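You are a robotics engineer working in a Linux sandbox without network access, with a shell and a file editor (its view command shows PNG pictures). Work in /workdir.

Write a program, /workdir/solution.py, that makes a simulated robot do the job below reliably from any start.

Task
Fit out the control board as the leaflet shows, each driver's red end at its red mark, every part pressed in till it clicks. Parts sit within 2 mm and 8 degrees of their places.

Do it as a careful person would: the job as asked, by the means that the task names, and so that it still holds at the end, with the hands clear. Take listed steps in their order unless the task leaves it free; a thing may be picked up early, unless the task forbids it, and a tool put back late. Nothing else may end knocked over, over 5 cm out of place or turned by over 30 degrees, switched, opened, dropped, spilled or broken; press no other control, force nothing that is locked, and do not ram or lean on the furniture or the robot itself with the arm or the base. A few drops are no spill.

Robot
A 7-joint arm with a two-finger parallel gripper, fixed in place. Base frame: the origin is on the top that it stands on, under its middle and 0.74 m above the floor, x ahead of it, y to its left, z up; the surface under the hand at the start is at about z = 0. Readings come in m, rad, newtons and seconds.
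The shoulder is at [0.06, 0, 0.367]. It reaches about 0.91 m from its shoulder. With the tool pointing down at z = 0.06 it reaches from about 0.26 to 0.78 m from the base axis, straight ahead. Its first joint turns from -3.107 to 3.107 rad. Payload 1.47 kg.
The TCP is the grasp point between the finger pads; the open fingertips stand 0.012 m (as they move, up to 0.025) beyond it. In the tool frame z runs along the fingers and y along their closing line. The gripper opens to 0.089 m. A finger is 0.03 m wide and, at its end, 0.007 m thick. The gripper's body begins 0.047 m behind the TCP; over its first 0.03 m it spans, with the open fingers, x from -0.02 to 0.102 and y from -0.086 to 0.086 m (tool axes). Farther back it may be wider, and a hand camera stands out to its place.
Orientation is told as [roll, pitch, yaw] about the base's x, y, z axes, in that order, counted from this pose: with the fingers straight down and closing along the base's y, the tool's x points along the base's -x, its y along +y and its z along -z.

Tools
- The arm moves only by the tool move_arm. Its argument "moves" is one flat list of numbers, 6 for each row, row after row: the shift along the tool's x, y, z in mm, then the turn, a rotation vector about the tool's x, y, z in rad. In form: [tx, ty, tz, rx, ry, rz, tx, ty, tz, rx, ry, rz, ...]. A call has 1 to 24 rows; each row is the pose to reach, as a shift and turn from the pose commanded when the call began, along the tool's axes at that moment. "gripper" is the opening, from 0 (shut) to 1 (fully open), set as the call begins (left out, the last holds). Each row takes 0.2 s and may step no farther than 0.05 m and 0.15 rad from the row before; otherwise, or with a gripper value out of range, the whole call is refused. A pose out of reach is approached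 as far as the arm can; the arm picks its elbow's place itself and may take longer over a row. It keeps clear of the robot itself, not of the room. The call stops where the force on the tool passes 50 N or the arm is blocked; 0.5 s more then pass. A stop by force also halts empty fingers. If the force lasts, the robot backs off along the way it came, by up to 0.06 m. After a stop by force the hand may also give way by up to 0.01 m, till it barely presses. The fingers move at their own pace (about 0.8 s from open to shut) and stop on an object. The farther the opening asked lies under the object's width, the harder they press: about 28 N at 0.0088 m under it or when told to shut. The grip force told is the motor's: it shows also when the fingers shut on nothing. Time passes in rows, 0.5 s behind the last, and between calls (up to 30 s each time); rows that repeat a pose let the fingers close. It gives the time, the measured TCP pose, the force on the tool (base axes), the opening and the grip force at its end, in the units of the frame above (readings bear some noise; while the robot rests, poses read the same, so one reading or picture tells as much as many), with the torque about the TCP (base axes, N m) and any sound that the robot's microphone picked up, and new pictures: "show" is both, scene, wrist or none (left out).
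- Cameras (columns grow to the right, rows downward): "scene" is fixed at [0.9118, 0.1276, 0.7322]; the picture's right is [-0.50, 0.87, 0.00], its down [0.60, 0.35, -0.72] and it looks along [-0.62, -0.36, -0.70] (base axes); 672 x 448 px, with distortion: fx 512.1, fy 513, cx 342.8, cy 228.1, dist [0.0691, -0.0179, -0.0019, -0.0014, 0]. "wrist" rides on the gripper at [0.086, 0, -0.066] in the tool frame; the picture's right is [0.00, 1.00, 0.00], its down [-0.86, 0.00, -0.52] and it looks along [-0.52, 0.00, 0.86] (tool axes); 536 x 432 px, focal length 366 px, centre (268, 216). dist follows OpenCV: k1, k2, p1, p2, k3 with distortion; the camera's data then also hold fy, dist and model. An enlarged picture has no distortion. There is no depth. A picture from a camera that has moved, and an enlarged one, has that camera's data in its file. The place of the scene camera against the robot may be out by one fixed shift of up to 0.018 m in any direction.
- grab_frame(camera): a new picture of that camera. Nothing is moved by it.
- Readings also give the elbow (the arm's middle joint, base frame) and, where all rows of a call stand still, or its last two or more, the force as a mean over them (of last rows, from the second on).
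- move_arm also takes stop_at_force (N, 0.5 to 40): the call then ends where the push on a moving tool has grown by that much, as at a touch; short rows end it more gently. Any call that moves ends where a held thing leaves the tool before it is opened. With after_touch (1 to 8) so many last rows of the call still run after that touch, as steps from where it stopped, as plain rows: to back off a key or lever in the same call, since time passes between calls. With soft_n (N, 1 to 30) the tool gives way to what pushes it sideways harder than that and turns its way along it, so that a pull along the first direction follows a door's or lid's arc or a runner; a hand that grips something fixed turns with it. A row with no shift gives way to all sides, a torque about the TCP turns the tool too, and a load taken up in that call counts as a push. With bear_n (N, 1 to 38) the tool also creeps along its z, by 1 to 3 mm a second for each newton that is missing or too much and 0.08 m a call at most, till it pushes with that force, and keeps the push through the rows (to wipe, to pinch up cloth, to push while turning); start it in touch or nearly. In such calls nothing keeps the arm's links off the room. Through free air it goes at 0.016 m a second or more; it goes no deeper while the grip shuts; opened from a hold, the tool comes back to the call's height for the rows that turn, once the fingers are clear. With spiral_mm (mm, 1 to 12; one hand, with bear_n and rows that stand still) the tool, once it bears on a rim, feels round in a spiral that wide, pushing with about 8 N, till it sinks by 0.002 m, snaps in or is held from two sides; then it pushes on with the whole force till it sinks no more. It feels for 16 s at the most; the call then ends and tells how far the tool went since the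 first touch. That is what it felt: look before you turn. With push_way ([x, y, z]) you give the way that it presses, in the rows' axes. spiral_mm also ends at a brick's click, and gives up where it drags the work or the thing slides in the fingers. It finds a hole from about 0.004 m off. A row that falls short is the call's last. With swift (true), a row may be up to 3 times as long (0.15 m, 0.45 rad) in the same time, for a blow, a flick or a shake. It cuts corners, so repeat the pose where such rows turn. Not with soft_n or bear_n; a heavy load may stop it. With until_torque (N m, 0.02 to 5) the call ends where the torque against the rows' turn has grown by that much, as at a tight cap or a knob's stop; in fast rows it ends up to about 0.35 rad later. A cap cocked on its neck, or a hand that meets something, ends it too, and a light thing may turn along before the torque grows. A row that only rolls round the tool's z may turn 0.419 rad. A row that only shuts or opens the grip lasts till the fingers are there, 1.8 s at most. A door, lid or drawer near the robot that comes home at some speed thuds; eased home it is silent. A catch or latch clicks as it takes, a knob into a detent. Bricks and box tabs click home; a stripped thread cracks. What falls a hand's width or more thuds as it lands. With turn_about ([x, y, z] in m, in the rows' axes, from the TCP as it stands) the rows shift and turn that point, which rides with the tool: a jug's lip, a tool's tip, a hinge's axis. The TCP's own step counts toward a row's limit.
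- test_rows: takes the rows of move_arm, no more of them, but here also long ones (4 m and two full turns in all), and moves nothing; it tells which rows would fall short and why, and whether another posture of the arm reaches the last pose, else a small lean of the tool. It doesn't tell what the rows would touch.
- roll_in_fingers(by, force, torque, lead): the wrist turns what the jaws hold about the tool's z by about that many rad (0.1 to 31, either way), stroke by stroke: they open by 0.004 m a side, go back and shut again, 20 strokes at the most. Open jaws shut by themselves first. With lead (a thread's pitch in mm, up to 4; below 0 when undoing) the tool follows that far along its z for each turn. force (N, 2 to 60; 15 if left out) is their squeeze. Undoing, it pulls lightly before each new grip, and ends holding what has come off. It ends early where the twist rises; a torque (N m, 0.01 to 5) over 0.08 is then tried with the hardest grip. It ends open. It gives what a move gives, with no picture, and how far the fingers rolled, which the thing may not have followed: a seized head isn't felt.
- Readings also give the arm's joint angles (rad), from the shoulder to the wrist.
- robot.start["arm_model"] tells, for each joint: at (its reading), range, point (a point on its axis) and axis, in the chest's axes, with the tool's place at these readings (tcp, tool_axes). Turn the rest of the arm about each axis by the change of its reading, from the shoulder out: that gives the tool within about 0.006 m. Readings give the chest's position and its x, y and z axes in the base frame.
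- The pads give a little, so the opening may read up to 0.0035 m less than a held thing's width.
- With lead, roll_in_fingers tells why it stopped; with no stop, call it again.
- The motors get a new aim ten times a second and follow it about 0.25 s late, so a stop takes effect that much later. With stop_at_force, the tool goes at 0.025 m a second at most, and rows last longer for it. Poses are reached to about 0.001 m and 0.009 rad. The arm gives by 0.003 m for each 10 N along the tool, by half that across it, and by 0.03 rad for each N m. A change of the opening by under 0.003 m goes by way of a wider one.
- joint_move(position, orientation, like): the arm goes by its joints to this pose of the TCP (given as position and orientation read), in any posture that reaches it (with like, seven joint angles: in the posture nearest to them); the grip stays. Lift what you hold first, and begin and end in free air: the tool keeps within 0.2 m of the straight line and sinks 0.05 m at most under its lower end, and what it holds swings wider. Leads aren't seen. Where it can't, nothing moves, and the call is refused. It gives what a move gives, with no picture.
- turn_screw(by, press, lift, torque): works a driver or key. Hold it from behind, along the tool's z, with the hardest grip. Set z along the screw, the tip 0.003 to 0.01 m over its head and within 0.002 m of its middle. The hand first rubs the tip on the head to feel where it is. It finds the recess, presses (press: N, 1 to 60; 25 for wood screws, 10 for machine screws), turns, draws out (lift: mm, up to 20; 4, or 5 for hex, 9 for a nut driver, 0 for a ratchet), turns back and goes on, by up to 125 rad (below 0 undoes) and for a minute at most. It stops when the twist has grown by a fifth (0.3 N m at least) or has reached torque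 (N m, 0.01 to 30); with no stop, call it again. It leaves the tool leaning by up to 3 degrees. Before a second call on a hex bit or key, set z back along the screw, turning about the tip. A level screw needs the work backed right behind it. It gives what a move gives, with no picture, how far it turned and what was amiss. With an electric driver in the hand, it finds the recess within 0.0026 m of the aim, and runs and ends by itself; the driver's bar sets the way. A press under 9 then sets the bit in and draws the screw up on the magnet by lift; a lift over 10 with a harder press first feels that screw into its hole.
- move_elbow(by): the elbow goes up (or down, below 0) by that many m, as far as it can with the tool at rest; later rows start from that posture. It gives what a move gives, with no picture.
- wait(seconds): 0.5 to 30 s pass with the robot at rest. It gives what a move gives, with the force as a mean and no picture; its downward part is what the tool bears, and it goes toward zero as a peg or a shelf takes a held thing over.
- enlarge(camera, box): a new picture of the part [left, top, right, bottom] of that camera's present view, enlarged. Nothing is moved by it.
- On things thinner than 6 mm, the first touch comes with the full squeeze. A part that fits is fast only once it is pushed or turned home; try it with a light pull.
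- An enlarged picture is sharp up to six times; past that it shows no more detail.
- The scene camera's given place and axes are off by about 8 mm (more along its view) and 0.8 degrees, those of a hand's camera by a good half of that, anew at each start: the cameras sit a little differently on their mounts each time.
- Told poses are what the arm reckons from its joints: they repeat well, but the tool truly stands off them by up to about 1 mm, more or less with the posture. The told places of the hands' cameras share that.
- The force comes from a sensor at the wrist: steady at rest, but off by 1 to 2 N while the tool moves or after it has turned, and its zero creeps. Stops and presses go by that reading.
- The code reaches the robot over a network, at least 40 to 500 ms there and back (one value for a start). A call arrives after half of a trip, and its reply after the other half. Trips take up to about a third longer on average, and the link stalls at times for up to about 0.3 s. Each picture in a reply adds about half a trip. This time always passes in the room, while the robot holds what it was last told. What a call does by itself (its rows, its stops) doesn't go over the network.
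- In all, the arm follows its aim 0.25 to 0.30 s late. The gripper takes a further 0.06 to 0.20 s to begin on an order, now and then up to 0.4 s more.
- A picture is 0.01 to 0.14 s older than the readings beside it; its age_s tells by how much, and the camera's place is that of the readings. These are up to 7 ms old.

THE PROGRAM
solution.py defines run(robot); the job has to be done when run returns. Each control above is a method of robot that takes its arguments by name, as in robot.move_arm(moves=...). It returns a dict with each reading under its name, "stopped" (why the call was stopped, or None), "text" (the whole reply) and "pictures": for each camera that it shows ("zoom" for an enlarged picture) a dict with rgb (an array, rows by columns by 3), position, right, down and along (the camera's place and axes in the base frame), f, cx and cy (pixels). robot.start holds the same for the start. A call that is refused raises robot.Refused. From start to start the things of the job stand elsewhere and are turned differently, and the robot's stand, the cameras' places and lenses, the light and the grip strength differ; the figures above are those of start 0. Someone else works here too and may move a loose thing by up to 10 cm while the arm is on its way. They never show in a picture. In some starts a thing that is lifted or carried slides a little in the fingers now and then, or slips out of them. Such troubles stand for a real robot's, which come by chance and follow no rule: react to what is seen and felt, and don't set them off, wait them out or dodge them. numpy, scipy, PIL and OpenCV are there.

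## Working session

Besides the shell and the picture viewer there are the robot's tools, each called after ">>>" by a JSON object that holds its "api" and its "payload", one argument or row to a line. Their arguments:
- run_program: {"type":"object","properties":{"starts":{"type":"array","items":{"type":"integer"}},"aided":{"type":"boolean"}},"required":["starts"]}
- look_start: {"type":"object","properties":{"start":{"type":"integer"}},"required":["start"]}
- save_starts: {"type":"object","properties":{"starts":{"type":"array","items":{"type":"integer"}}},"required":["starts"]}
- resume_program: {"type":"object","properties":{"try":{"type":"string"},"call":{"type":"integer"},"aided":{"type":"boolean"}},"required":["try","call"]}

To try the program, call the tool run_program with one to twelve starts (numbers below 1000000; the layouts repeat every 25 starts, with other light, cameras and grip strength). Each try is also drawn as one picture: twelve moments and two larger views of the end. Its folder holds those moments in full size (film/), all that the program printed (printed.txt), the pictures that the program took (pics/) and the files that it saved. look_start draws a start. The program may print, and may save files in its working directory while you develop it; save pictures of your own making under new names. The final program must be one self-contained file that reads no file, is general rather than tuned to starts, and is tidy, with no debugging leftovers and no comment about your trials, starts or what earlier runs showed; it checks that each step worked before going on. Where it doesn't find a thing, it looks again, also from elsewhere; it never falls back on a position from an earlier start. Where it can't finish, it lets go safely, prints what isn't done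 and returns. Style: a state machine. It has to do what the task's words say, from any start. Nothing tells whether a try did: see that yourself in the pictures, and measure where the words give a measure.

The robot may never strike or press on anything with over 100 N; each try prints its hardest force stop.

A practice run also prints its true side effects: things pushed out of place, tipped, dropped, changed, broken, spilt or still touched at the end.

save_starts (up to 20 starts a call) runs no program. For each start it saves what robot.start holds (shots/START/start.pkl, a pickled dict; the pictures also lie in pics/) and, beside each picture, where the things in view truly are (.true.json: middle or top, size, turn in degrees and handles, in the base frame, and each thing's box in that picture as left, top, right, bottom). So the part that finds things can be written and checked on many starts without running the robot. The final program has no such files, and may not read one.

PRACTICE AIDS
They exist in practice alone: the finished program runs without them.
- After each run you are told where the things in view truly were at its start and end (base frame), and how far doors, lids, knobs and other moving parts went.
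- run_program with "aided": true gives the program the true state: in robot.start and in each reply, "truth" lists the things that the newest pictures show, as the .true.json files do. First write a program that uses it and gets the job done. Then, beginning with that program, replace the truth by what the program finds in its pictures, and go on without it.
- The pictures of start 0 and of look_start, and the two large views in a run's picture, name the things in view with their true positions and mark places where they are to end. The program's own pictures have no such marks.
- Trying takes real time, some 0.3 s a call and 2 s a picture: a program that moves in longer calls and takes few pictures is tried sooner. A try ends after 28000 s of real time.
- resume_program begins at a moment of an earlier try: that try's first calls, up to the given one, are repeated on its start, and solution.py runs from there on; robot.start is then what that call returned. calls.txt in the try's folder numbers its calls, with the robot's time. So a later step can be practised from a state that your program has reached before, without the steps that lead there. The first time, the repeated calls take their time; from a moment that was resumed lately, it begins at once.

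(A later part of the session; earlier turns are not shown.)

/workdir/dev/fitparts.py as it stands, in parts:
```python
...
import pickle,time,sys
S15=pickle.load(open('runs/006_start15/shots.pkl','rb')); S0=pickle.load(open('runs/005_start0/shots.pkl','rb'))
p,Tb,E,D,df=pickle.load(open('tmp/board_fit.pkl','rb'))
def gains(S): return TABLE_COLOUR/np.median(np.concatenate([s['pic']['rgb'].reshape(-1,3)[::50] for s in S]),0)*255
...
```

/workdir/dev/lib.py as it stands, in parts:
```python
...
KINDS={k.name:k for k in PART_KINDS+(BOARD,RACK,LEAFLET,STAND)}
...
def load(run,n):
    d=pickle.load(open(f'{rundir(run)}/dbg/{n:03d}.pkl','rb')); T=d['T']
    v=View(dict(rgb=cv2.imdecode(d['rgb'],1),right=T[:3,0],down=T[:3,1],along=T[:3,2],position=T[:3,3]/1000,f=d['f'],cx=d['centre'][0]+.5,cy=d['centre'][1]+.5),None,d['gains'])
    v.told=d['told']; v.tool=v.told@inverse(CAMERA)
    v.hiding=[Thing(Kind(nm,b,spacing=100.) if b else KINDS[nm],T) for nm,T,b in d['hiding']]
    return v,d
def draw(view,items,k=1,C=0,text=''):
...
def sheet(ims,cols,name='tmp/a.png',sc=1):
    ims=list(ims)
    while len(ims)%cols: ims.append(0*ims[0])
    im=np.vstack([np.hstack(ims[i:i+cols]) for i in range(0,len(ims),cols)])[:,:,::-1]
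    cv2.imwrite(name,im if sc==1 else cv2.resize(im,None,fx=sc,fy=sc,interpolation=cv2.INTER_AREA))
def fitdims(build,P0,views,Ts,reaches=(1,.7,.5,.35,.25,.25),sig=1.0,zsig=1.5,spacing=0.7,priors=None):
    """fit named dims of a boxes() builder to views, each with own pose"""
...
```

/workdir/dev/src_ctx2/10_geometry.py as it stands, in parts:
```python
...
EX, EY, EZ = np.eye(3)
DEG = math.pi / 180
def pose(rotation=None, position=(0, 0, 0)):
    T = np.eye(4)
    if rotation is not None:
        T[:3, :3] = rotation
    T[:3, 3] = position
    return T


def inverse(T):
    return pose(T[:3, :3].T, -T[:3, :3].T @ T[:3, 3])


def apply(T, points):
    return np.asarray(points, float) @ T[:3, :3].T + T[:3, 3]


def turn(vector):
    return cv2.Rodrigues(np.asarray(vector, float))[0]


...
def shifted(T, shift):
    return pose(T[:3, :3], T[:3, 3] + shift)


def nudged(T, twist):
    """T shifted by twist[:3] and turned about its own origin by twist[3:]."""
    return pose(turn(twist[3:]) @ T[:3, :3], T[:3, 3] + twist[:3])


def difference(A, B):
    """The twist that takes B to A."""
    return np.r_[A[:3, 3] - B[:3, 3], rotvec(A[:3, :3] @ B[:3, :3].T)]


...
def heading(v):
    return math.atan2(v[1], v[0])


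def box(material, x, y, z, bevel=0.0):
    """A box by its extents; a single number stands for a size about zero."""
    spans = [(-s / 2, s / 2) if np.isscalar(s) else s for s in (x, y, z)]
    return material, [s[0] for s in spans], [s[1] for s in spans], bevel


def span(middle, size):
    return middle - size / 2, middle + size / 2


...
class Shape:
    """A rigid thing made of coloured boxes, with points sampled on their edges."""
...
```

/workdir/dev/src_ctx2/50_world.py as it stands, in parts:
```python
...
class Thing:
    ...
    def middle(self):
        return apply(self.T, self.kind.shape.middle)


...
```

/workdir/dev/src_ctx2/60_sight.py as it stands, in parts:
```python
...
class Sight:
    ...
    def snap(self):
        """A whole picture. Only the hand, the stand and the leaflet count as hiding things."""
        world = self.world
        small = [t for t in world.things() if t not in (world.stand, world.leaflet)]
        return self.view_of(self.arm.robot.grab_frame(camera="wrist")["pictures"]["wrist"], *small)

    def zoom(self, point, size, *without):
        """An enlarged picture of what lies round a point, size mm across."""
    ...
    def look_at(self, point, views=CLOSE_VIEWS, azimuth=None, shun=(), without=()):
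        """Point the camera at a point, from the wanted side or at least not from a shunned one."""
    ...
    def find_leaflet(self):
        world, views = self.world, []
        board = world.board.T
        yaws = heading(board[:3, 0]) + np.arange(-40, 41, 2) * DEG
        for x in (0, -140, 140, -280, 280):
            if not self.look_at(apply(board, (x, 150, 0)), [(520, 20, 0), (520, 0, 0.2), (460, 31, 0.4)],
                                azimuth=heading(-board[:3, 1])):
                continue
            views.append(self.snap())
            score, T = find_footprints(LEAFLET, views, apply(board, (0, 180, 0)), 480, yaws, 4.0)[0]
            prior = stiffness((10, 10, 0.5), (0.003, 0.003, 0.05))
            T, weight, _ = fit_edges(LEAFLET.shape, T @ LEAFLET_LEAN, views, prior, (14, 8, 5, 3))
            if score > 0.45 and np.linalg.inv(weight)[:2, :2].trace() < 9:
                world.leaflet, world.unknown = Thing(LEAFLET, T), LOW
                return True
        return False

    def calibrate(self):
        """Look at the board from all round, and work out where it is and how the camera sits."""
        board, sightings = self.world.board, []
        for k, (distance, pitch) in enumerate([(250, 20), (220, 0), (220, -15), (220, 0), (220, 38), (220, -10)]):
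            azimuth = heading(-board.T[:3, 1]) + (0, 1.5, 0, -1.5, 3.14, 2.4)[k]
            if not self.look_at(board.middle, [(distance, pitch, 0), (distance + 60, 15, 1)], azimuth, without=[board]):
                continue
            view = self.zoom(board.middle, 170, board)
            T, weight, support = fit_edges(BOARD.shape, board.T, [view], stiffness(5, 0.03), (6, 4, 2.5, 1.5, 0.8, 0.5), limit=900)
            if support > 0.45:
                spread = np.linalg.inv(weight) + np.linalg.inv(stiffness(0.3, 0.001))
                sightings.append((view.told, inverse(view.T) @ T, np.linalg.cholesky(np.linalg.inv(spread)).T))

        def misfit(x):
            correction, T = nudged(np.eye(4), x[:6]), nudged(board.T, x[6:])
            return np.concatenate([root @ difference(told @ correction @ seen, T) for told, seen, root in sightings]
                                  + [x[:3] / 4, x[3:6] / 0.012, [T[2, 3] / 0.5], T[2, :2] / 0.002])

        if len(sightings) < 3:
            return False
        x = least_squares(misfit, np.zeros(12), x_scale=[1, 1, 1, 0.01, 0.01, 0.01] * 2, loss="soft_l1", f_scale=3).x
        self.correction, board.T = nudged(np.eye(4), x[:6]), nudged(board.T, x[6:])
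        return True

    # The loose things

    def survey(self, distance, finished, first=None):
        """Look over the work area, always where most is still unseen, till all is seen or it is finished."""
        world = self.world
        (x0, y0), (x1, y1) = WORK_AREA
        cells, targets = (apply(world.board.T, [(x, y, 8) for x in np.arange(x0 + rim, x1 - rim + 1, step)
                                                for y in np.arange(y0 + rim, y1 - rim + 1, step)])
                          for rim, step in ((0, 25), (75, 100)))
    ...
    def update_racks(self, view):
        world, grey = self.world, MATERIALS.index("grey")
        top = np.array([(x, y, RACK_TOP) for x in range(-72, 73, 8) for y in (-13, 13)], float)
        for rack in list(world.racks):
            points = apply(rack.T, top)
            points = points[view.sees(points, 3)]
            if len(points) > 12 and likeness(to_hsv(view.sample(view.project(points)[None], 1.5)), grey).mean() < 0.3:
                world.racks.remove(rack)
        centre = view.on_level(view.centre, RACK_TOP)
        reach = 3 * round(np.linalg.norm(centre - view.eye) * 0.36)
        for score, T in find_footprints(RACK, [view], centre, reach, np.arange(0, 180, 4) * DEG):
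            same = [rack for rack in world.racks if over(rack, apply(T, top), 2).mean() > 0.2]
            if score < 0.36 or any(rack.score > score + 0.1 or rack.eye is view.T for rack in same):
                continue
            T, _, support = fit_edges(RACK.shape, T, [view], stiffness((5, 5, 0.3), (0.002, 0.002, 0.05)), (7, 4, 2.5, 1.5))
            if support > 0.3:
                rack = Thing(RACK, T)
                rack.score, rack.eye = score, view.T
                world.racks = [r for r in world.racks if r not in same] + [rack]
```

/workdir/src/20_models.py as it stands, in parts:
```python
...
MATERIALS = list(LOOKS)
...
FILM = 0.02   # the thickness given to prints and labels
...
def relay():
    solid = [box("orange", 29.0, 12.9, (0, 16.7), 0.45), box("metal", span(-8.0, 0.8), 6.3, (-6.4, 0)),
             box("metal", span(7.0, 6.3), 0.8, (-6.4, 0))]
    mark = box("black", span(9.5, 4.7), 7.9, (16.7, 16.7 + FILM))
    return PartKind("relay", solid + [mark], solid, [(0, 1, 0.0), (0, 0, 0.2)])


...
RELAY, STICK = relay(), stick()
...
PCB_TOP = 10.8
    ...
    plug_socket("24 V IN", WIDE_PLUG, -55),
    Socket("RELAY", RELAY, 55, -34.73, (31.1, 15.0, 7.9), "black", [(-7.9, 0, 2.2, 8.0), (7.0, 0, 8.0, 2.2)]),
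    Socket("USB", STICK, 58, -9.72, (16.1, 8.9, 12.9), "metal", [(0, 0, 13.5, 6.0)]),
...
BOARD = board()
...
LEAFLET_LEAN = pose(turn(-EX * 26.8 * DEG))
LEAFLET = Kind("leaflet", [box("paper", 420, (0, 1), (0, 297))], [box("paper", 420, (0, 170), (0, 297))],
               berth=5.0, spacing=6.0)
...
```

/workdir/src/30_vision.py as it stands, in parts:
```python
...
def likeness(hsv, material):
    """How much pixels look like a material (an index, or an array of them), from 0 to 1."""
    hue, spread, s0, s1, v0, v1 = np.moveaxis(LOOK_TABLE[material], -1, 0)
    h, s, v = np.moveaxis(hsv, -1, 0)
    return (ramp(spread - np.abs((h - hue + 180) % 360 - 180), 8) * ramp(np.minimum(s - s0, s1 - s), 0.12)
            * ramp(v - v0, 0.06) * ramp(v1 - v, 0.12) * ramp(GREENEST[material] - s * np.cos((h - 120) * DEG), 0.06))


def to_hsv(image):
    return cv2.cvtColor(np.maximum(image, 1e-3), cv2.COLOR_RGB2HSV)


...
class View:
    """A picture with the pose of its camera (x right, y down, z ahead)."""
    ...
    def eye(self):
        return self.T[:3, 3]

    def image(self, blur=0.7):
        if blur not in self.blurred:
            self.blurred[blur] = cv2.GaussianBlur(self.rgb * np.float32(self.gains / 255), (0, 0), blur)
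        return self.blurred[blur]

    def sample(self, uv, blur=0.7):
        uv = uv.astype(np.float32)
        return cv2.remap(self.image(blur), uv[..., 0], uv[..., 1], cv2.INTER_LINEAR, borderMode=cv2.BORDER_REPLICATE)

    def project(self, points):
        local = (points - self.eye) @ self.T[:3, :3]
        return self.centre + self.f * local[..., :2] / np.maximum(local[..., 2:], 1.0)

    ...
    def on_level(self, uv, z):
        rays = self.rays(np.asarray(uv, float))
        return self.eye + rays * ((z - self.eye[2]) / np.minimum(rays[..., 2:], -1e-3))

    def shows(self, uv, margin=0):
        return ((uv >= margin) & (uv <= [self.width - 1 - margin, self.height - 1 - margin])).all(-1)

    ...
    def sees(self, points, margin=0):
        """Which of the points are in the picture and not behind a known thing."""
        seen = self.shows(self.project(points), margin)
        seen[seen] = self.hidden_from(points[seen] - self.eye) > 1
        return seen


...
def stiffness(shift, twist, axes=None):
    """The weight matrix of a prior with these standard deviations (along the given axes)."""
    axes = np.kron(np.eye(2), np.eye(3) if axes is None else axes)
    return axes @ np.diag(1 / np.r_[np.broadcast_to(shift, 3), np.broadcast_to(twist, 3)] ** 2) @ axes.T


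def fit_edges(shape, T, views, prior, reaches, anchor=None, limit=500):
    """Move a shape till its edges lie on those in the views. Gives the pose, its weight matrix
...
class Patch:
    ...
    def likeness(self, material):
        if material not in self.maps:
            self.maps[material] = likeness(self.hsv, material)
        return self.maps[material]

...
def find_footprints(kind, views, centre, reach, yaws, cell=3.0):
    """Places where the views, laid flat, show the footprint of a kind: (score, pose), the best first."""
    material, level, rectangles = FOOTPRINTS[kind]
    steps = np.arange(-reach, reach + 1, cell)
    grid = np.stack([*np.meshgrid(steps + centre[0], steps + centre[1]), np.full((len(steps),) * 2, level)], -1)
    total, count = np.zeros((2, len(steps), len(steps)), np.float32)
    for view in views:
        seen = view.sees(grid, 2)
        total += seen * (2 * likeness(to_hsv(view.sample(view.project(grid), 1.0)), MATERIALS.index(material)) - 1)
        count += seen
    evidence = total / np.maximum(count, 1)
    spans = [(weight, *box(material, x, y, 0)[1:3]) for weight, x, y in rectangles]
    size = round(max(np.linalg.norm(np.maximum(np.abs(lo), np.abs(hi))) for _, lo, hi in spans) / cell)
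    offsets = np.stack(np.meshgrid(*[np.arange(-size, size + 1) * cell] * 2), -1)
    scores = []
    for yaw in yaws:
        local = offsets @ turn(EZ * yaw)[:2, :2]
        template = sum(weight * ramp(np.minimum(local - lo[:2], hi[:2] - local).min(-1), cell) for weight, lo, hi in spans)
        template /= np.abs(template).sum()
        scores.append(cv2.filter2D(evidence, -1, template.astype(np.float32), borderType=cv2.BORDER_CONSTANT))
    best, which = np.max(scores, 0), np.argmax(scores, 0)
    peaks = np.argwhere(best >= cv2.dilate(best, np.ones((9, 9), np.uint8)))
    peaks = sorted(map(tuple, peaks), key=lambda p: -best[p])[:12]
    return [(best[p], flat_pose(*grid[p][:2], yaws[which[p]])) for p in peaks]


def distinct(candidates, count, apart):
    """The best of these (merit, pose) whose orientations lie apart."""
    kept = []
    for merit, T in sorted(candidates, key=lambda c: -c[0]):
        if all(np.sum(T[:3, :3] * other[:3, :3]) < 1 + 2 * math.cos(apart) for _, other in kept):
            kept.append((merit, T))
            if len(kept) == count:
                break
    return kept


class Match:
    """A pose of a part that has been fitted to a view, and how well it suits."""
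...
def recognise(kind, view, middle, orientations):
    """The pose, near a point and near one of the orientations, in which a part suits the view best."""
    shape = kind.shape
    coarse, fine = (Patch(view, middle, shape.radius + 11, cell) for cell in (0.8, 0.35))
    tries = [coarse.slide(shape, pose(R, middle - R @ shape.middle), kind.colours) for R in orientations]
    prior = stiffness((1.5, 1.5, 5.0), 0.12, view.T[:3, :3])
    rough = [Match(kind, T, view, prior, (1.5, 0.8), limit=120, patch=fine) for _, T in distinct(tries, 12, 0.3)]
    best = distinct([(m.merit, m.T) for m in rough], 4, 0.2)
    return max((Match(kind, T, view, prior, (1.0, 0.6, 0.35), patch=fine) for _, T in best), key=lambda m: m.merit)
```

View /workdir/tmp/a.png

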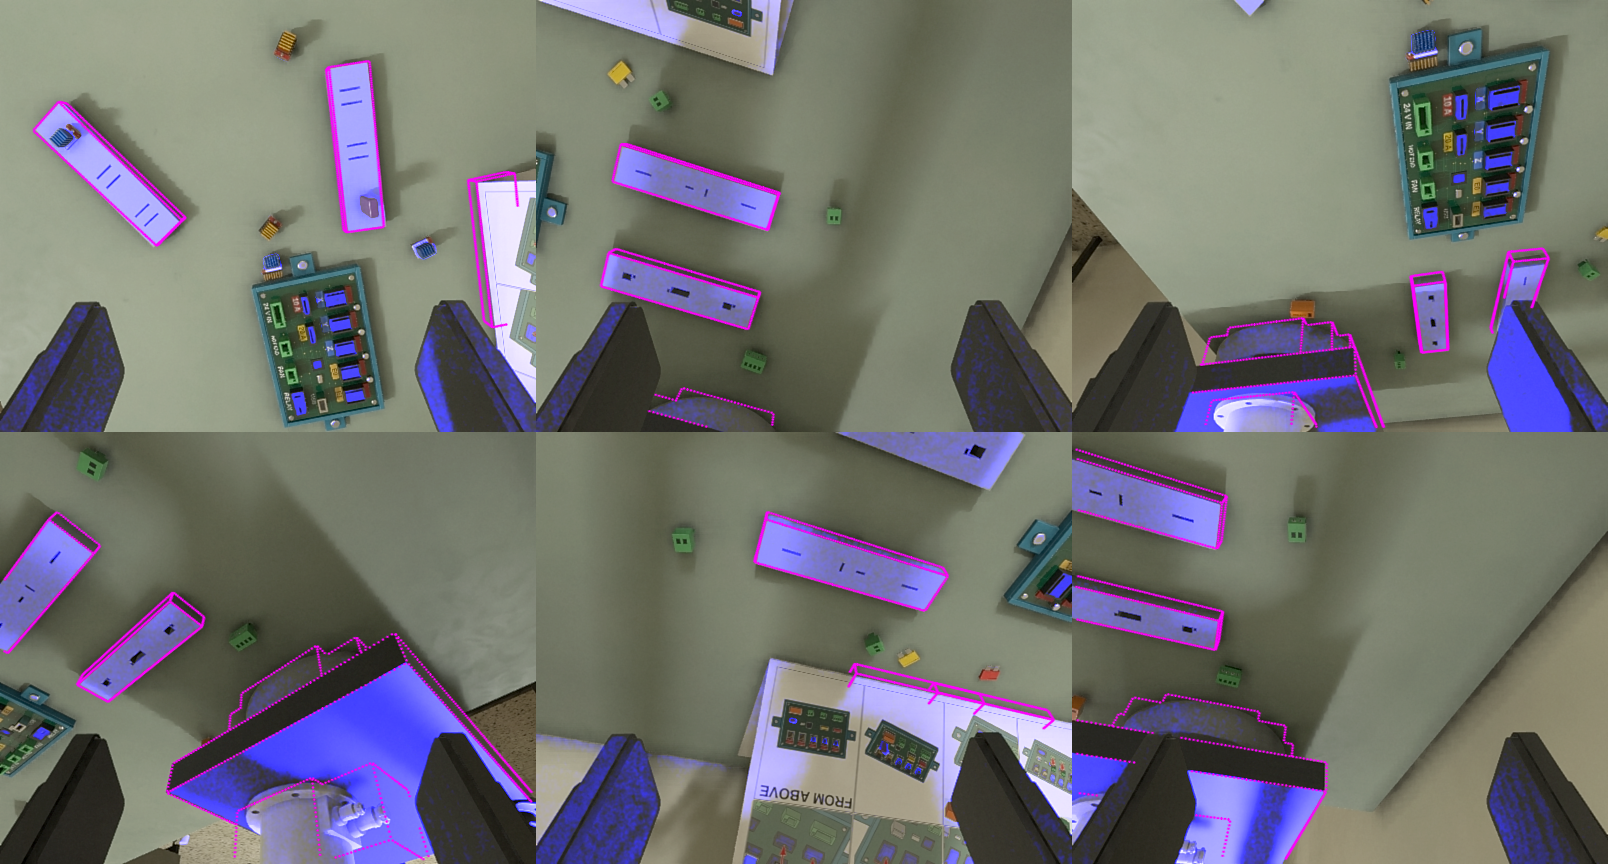

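```bash
cd /workdir && cat > dev/ed.py <<'E'
import glob
def sub(f,a,b):
    f=glob.glob('/workdir/src/%s*'%f)[0] if f.isdigit() else f
    s=open(f).read(); assert s.count(a)==1,(f,a,s.count(a)); open(f,'w').write(s.replace(a,b))
def between(f,a,b,new):
    f=glob.glob('/workdir/src/%s*'%f)[0] if f.isdigit() else f
    s=open(f).read(); assert s.count(a)==1,(f,a,s.count(a)); i=s.index(a); k=s.index(b,i+1) if b else len(s); open(f,'w').write(s[:i]+new+s[k:])
E
python3 - <<'E'
exec(open('/workdir/dev/ed.py').read())
sub('30','''        seen = view.sees(grid, 2)
        total += seen * (2 * likeness(to_hsv(view.sample(view.project(grid), 1.0)), MATERIALS.index(material)) - 1)
''','''        seen = view.sees(view.on_level(view.project(grid), 0), 2)
        total += seen * (2 * view.likeness(grid, material) - 1)
''')
sub('30','''    def project(self, points):''','''    def likeness(self, points, material):
        """How much the picture looks like a material at a grid of points."""
        return likeness(to_hsv(self.sample(self.project(points), 1.0)), MATERIALS.index(material))

    def project(self, points):''')
sub('30','''

def distinct(''','''

def centred_leaflet(T, views):
    """A pose of the leaflet's face, slid along its foot to where the views show most paper."""
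    x, z = np.meshgrid(np.arange(-500, 501, 2.0), np.arange(6, 60, 4.0))
    grid = apply(T, np.stack([x, 0 * x, z], -1))
    evidence = sum(view.sees(grid, 2) * (view.likeness(grid, "paper") - 0.4) for view in views).sum(0)
    width = round(LEAFLET.shape.high[0])
    return shifted(T, T[:3, 0] * x[0, np.convolve(evidence, np.ones(width), "same").argmax()])


def distinct(''')
sub('60','''fit_edges(LEAFLET.shape, T @ LEAFLET_LEAN, views, prior, (14, 8, 5, 3))''','''fit_edges(LEAFLET.shape, centred_leaflet(T @ LEAFLET_LEAN, views), views, prior, (10, 6, 4, 3))''')
between('60','    def calibrate(self):','    # The loose things','''    def calibrate(self):
        """Look at the board from all round, and work out where it is and how the camera sits."""
        board, sightings = self.world.board, []
        guess = board.T

        def misfit(x):
            correction, T = nudged(np.eye(4), x[:6]), nudged(guess, x[6:])
            return np.concatenate([root @ difference(told @ correction @ seen, T) for told, seen, root in sightings]
                                  + [x[:3] / 4, x[3:6] / 0.012, [T[2, 3] / 0.5], T[2, :2] / 0.002])

        for distance, pitch, azimuth in ((250, 20, 0), (220, 0, 1.5), (220, -15, 0), (220, 0, -1.5), (220, 38, 3.14),
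                                         (220, -10, 2.4)):
            if not self.look_at(board.middle, [(distance, pitch, 0), (distance + 60, 15, 1)],
                                heading(-guess[:3, 1]) + azimuth, without=[board]):
                continue
            view = self.zoom(board.middle, 170, board)
            T, weight, support = max((fit_edges(BOARD.shape, board.T, [view], stiffness(5, 0.03), reaches, limit=900)
                                      for reaches in ((6, 4, 2.5, 1.5, 0.8, 0.5), (3, 2, 1.5, 0.8, 0.5))), key=lambda fit: fit[2])
            if support > 0.62:
                spread = np.linalg.inv(weight) + np.linalg.inv(stiffness(0.3, 0.001))
                sightings.append((view.told, inverse(view.T) @ T, np.linalg.cholesky(np.linalg.inv(spread)).T))
                x = least_squares(misfit, np.zeros(12), x_scale=[1, 1, 1, 0.01, 0.01, 0.01] * 2, loss="soft_l1", f_scale=3).x
                self.correction, board.T = nudged(np.eye(4), x[:6]), nudged(guess, x[6:])
        return len(sightings) >= 3

''')
sub('60','''        world, grey = self.world, MATERIALS.index("grey")
''','''        world = self.world
''')
sub('60','''likeness(to_hsv(view.sample(view.project(points)[None], 1.5)), grey).mean() < 0.3''','''view.likeness(points[None], "grey").mean() < 0.3''')
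E
cat > tmp/t.py <<'E'
exec(open('dev/lib.py').read())
v,d=load(9,2); board=d['board']; v.hiding=[t for t in v.hiding if t.kind is not LEAFLET]
yaws = heading(board[:3, 0]) + np.arange(-40, 41, 2) * DEG
score, T = find_footprints(LEAFLET, [v], apply(board, (0, 180, 0)), 480, yaws, 4.0)[0]
T=centred_leaflet(T@LEAFLET_LEAN,[v]); print(score,T[:3,3])
T,w,s=fit_edges(LEAFLET.shape,T,[v],stiffness((10, 10, 0.5), (0.003, 0.003, 0.05)),(10,6,4,3)); print(T[:3,3],s,np.linalg.inv(w)[:2,:2].trace())
ims=[draw(v,[(LEAFLET.shape,T)])]
S=pickle.load(open('runs/006_start15/shots.pkl','rb'))
p,T,E,D,df=pickle.load(open('tmp/board_fit.pkl','rb'))
for k in range(49,53):
    v=View(S[k]['pic'],E)
    if v.f<800: print(k,'wide'); continue
    m=likeness(to_hsv(v.image()),MATERIALS.index('orange'))>.5; px=np.argwhere(m)[:,::-1].mean(0)
    r=recognise(RELAY,v,v.on_level(px,14),[turn(EZ*y)@T[:3,:3] for T,_ in RELAY.rests for y in np.arange(24)*15*DEG])
    print(k,r.quality,r.support,r.area,r.T[2,:3]); ims.append(draw(v,[(RELAY.shape,r.T)]))
print([(T[2,:3].round(2),round(a/DEG)) for T,a in RELAY.rests])
sheet(ims,3)
E
python3 tmp/t.py
```

```text
0.6793001 [ 264.55 -461.09    0.  ]
[ 266.65 -461.2    -0.  ] 0.5653302065495951 0.9468281276627241
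49 0.8982188991985299 0.8479084597660116 247.36395 [ 1.   -0.01  0.02]
50 0.7226484785038707 0.691957606137271 367.098 [-1. -0. -0.]
51 0.8656499183959688 0.7736197069347063 484.02676 [1.   0.03 0.  ]
52 0.7317734508960054 0.5548246253045929 459.92834 [-1.    0.02 -0.  ]
[(array([0., 0., 1.]), 8), (array([0.72, 0.  , 0.69]), 14), (array([-0.83,  0.  ,  0.56]), 5), (array([1., 0., 0.]), 24), (array([0., 1., 0.]), 52), (array([ 0., -1.,  0.]), 52), (array([-1.,  0.,  0.]), 24), (array([ 0.,  0., -1.]), 37)]
```

View /workdir/tmp/a.png

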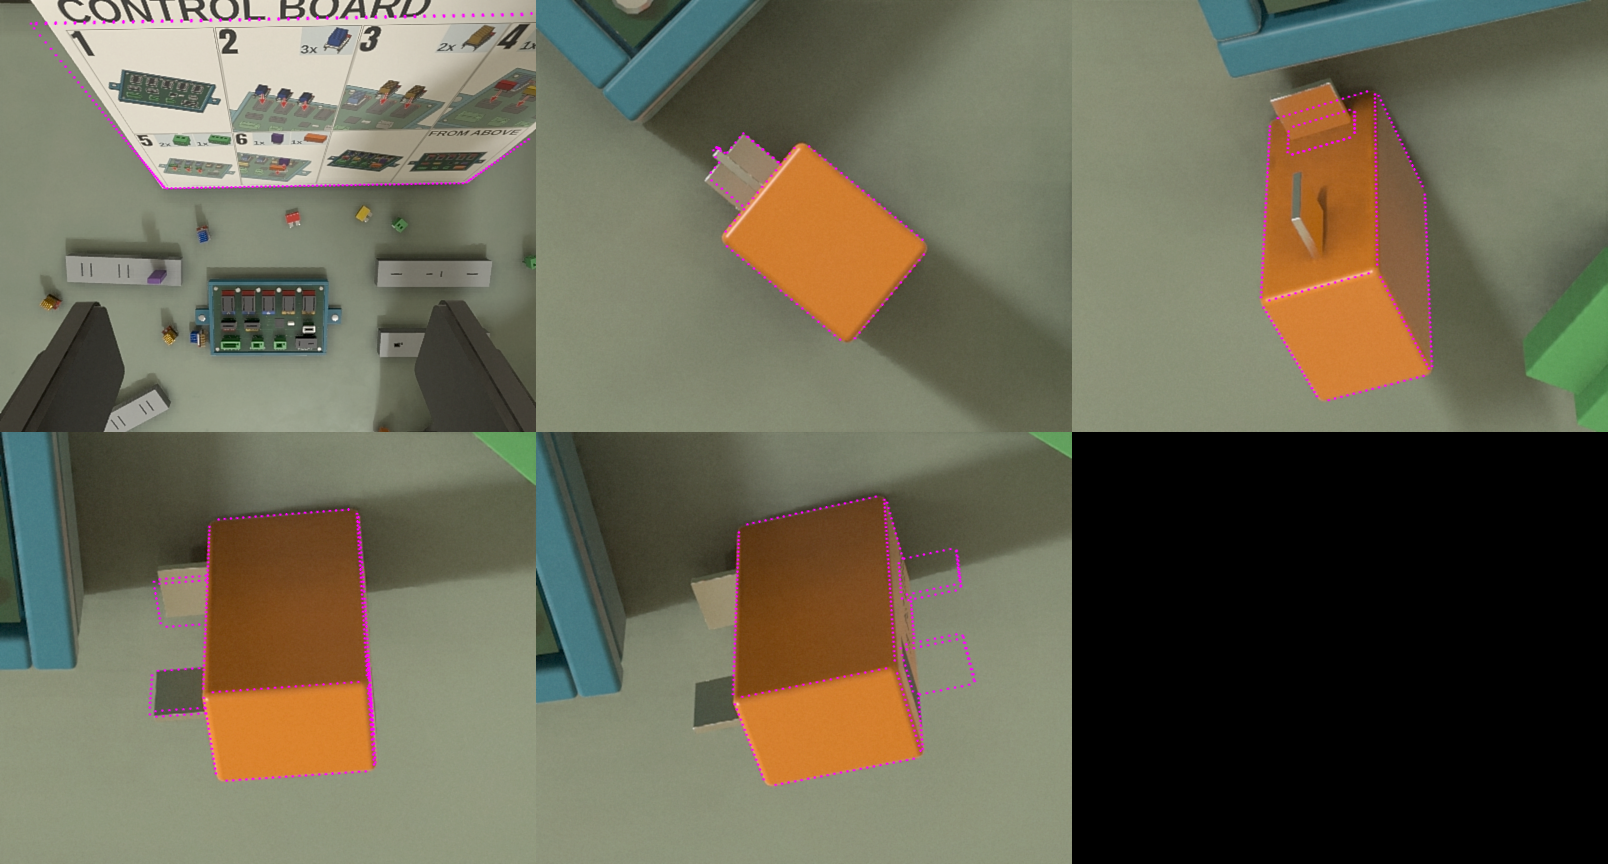

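```bash
cd /workdir && cat > tmp/t.py <<'E'
exec(open('dev/lib.py').read())
S=pickle.load(open('runs/006_start15/shots.pkl','rb'))
p,T,E,D,df=pickle.load(open('tmp/board_fit.pkl','rb')); B=T@pose(None,(0,0,9-PCB_TOP))
V=[View(S[k]['pic'],E) for k in range(49,53)]
v=V[2]; m=likeness(to_hsv(v.image()),MATERIALS.index('orange'))>.5; px=np.argwhere(m)[:,::-1].mean(0)
r=recognise(RELAY,v,v.on_level(px,14),[turn(EZ*y)@T[:3,:3] for T,_ in RELAY.rests for y in np.arange(24)*15*DEG])
def build(p): return [box("orange", p.L, p.W, (0, p.H), 0.45), box("metal", span(p.x1, 0.8), p.w, (-p.f, 0)), box("metal", span(p.x2, p.w), 0.8, (-p.f, 0))]
P=dict(L=29,W=12.9,H=16.7,x1=-9,x2=7.3,w=6.3,f=6.2)
sh=Shape(build(type('o',(),P)),.7)
Ts=[fit_edges(sh,r.T,[v],stiffness(3,.03),(4,3,2,1,.6))[0] for v in V]
print([T[:3,3] for T in Ts])
sh,Ts=fitdims(build,P,V,Ts,reaches=(1,.8,.6,.5,.35,.25,.25),priors=[stiffness(1.5,.004)]*4)
ims=[draw(v,[(sh,T)]) for v,T in zip(V,Ts)]
ks=[k for k in range(42) if k%7]
V=[View(S[k]['pic'],E@nudged(np.eye(4),np.r_[D[k//7][:3],D[k//7][3:]/100])) for k in ks]
base=[b for b in BOARD.shape.boxes if not (b[0]=='hole' and b[1][0]>40 and b[1][1]<-25)]
top=PCB_TOP+7.9
def build(p): return base+[box('hole',span(55+p.x1,p.t),span(-34.73+p.y,p.w),(top,top+FILM)),box('hole',span(55+p.x2,p.w),span(-34.73+p.y,p.t),(top,top+FILM))]
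sh,Ts=fitdims(build,dict(x1=-7.9,x2=7.4,t=2.2,w=7.8,y=0),V,[B]*len(V),reaches=(.8,.5,.35,.3),spacing=.8,priors=[stiffness(.5,.002)]*len(V))
c=apply(B,(55,-34.7,top)); sel=[i for i,v in enumerate(V) if v.shows(v.project(c),70)]
for i in sel[-3::2]:
    im=draw(V[i],[(sh,Ts[i])],2); x,y=(V[i].project(c)*2).astype(int); x=np.clip(x,268,1072-268); y=np.clip(y,216,864-216); ims.append(im[y-216:y+216,x-268:x+268])
sheet(ims,3)
E
python3 tmp/t.py
```

```text
[array([ 562.87, -145.91,   15.28]), array([ 562.76, -145.89,   13.63]), array([ 561.66, -145.11,   14.51]), array([ 562.15, -144.96,   14.34])]
{'L': (28.99, 0.15), 'W': (12.85, 0.06), 'H': (16.81, 0.07), 'x1': (-9.95, 0.13), 'x2': (7.3, 0.12), 'w': (7.02, 0.14), 'f': (6.05, 0.08)}
{'x1': (-7.83, 0.05), 'x2': (7.04, 0.06), 't': (1.92, 0.05), 'w': (8.41, 0.12), 'y': (-0.22, 0.03)}
```

View /workdir/tmp/a.png

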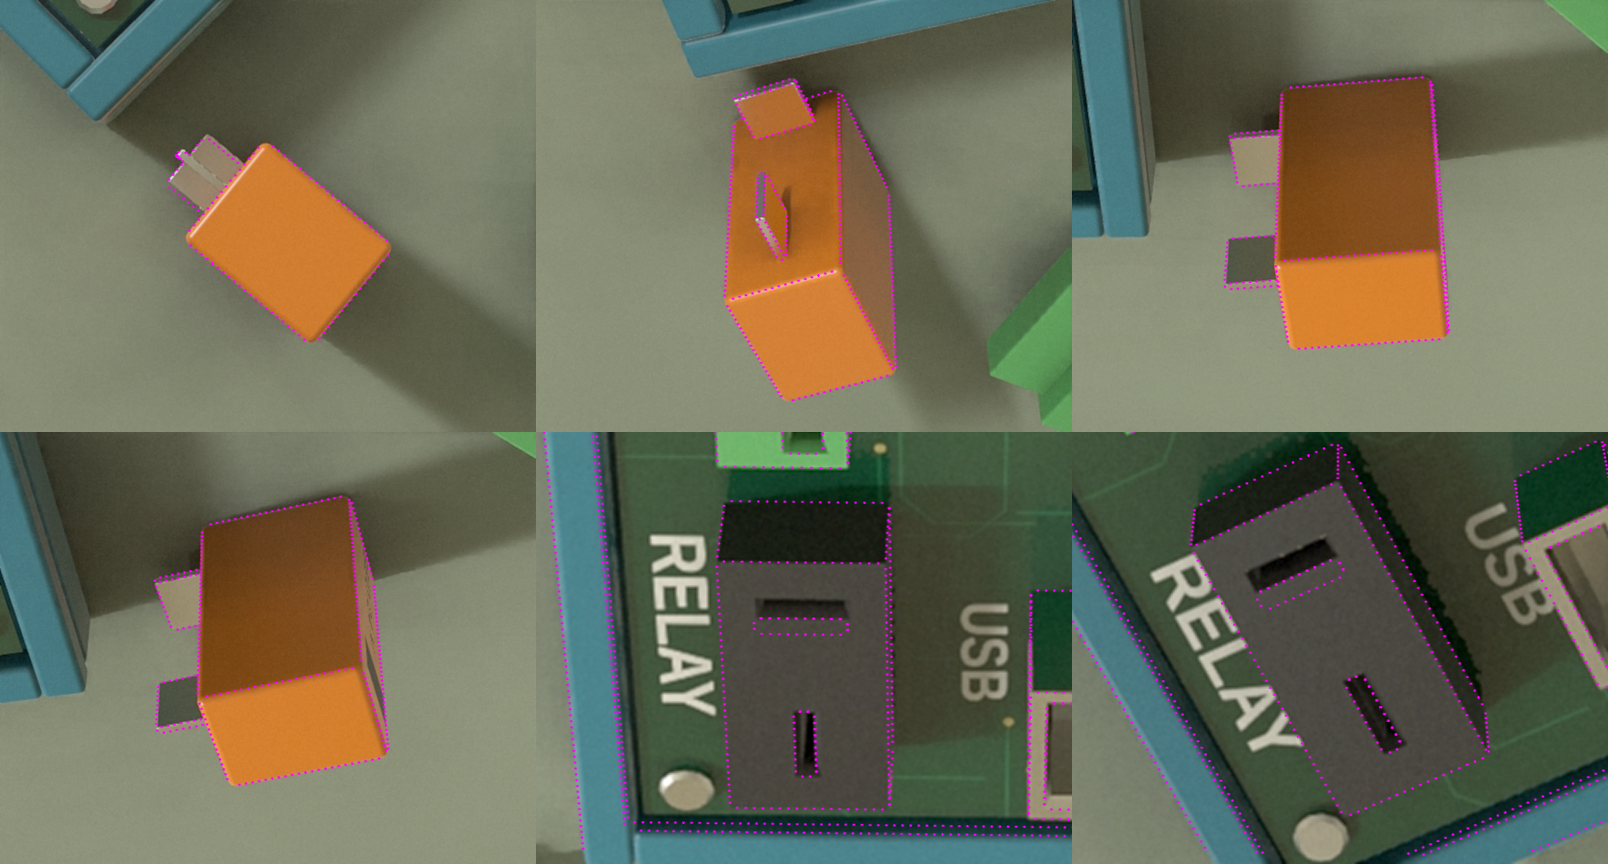

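```bash
cd /workdir && python3 - <<'E'
exec(open('/workdir/dev/ed.py').read())
sub('20','''box("orange", 29.0, 12.9, (0, 16.7), 0.45), box("metal", span(-8.0, 0.8), 6.3, (-6.4, 0)),
             box("metal", span(7.0, 6.3), 0.8, (-6.4, 0))]
    mark = box("black", span(9.5, 4.7), 7.9, (16.7, 16.7 + FILM))''','''box("orange", 29.0, 12.9, (0, 16.85), 0.45), box("metal", span(-10.0, 0.8), 6.5, (-6.1, 0)),
             box("metal", span(7.0, 6.5), 0.8, (-6.1, 0))]
    mark = box("black", span(9.5, 4.7), 7.9, (16.85, 16.85 + FILM))''')
sub('20','''55, -34.73, (31.1, 15.0, 7.9), "black", [(-7.9, 0, 2.2, 8.0), (7.0, 0, 8.0, 2.2)]''','''55, -34.8, (31.1, 15.0, 7.9), "black", [(-10.0, 0, 2.2, 8.0), (7.0, 0, 8.0, 2.2)]''')
sub('30','''    best = distinct([(m.merit, m.T) for m in rough], 4, 0.2)
    return max((Match(kind, T, view, prior, (1.0, 0.6, 0.35), patch=fine) for _, T in best), key=lambda m: m.merit)
''','''
    def best_of(poses):
        return max((Match(kind, T, view, prior, (1.0, 0.6, 0.35), patch=fine) for T in poses), key=lambda m: m.merit)

    best = best_of(T for _, T in distinct([(m.merit, m.T) for m in rough], 4, 0.2))
    body = pose(position=kind.solid.middle[0])
    return best_of(best.T @ body @ pose(turn(axis * math.pi)) @ inverse(body) for axis in (0 * EX, EX, EY, EZ))
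''')
E
cat > tmp/t.py <<'E'
exec(open('dev/lib.py').read())
S=pickle.load(open('runs/006_start15/shots.pkl','rb'))
p,T,E,D,df=pickle.load(open('tmp/board_fit.pkl','rb')); ims=[]
for k in range(49,53):
    v=View(S[k]['pic'],E)
    m=likeness(to_hsv(v.image()),MATERIALS.index('orange'))>.5; px=np.argwhere(m)[:,::-1].mean(0)
    r=recognise(RELAY,v,v.on_level(px,14),[turn(EZ*y)@T[:3,:3] for T,_ in RELAY.rests for y in np.arange(24)*15*DEG])
    print(k,'%.2f %.2f %.0f'%(r.quality,r.support,r.area),r.T[2,:3]); ims.append(draw(v,[(RELAY.shape,r.T)],1,320))
for n in (3,4,6,8,15,16,17,22):
    v,d=load(9,n); K=KINDS[d['kind']]; t=time.time()
    r=recognise(K,v,apply(d['pose'],K.shape.middle)+[2,-2,1],[turn(EZ*y)@T[:3,:3] for T,_ in K.rests for y in np.arange(24)*15*DEG])
    print(n,K.name,'%.2f %.2f %.0f'%(r.quality,r.support,r.area),r.T[2,:3],'%.0f'%(heading(r.T[:3,0])/DEG),'%.1fs'%(time.time()-t)); ims.append(draw(v,[(K.shape,r.T)],1,320))
sheet(ims,4)
E
python3 tmp/t.py
```

```text
49 0.94 0.92 248 [ 1.   -0.01  0.01]
50 0.79 0.80 370 [ 1.   -0.01 -0.  ]
51 0.89 0.82 484 [1.   0.02 0.  ]
52 0.84 0.80 451 [ 1.    0.03 -0.01]
3 stick 0.75 0.88 225 [-0.04 -0.03  1.  ] 179 0.3s
4 extruder driver 0.86 0.83 236 [-0.01 -0.01  1.  ] 54 0.4s
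6 axis driver 0.81 0.93 231 [-0.   -0.01  1.  ] -150 0.6s
8 axis driver 0.59 0.84 148 [-0.99 -0.   -0.16] -178 0.5s
15 wide plug 0.90 0.91 383 [ 0.   -0.02  1.  ] -4 0.4s
16 yellow fuse 0.90 0.89 267 [ 0.01 -1.    0.07] -124 0.2s
17 narrow plug 0.85 0.92 215 [-0.   -0.01  1.  ] -42 0.3s
22 relay 0.94 0.93 595 [-0.   -0.01  1.  ] -105 0.4s
```

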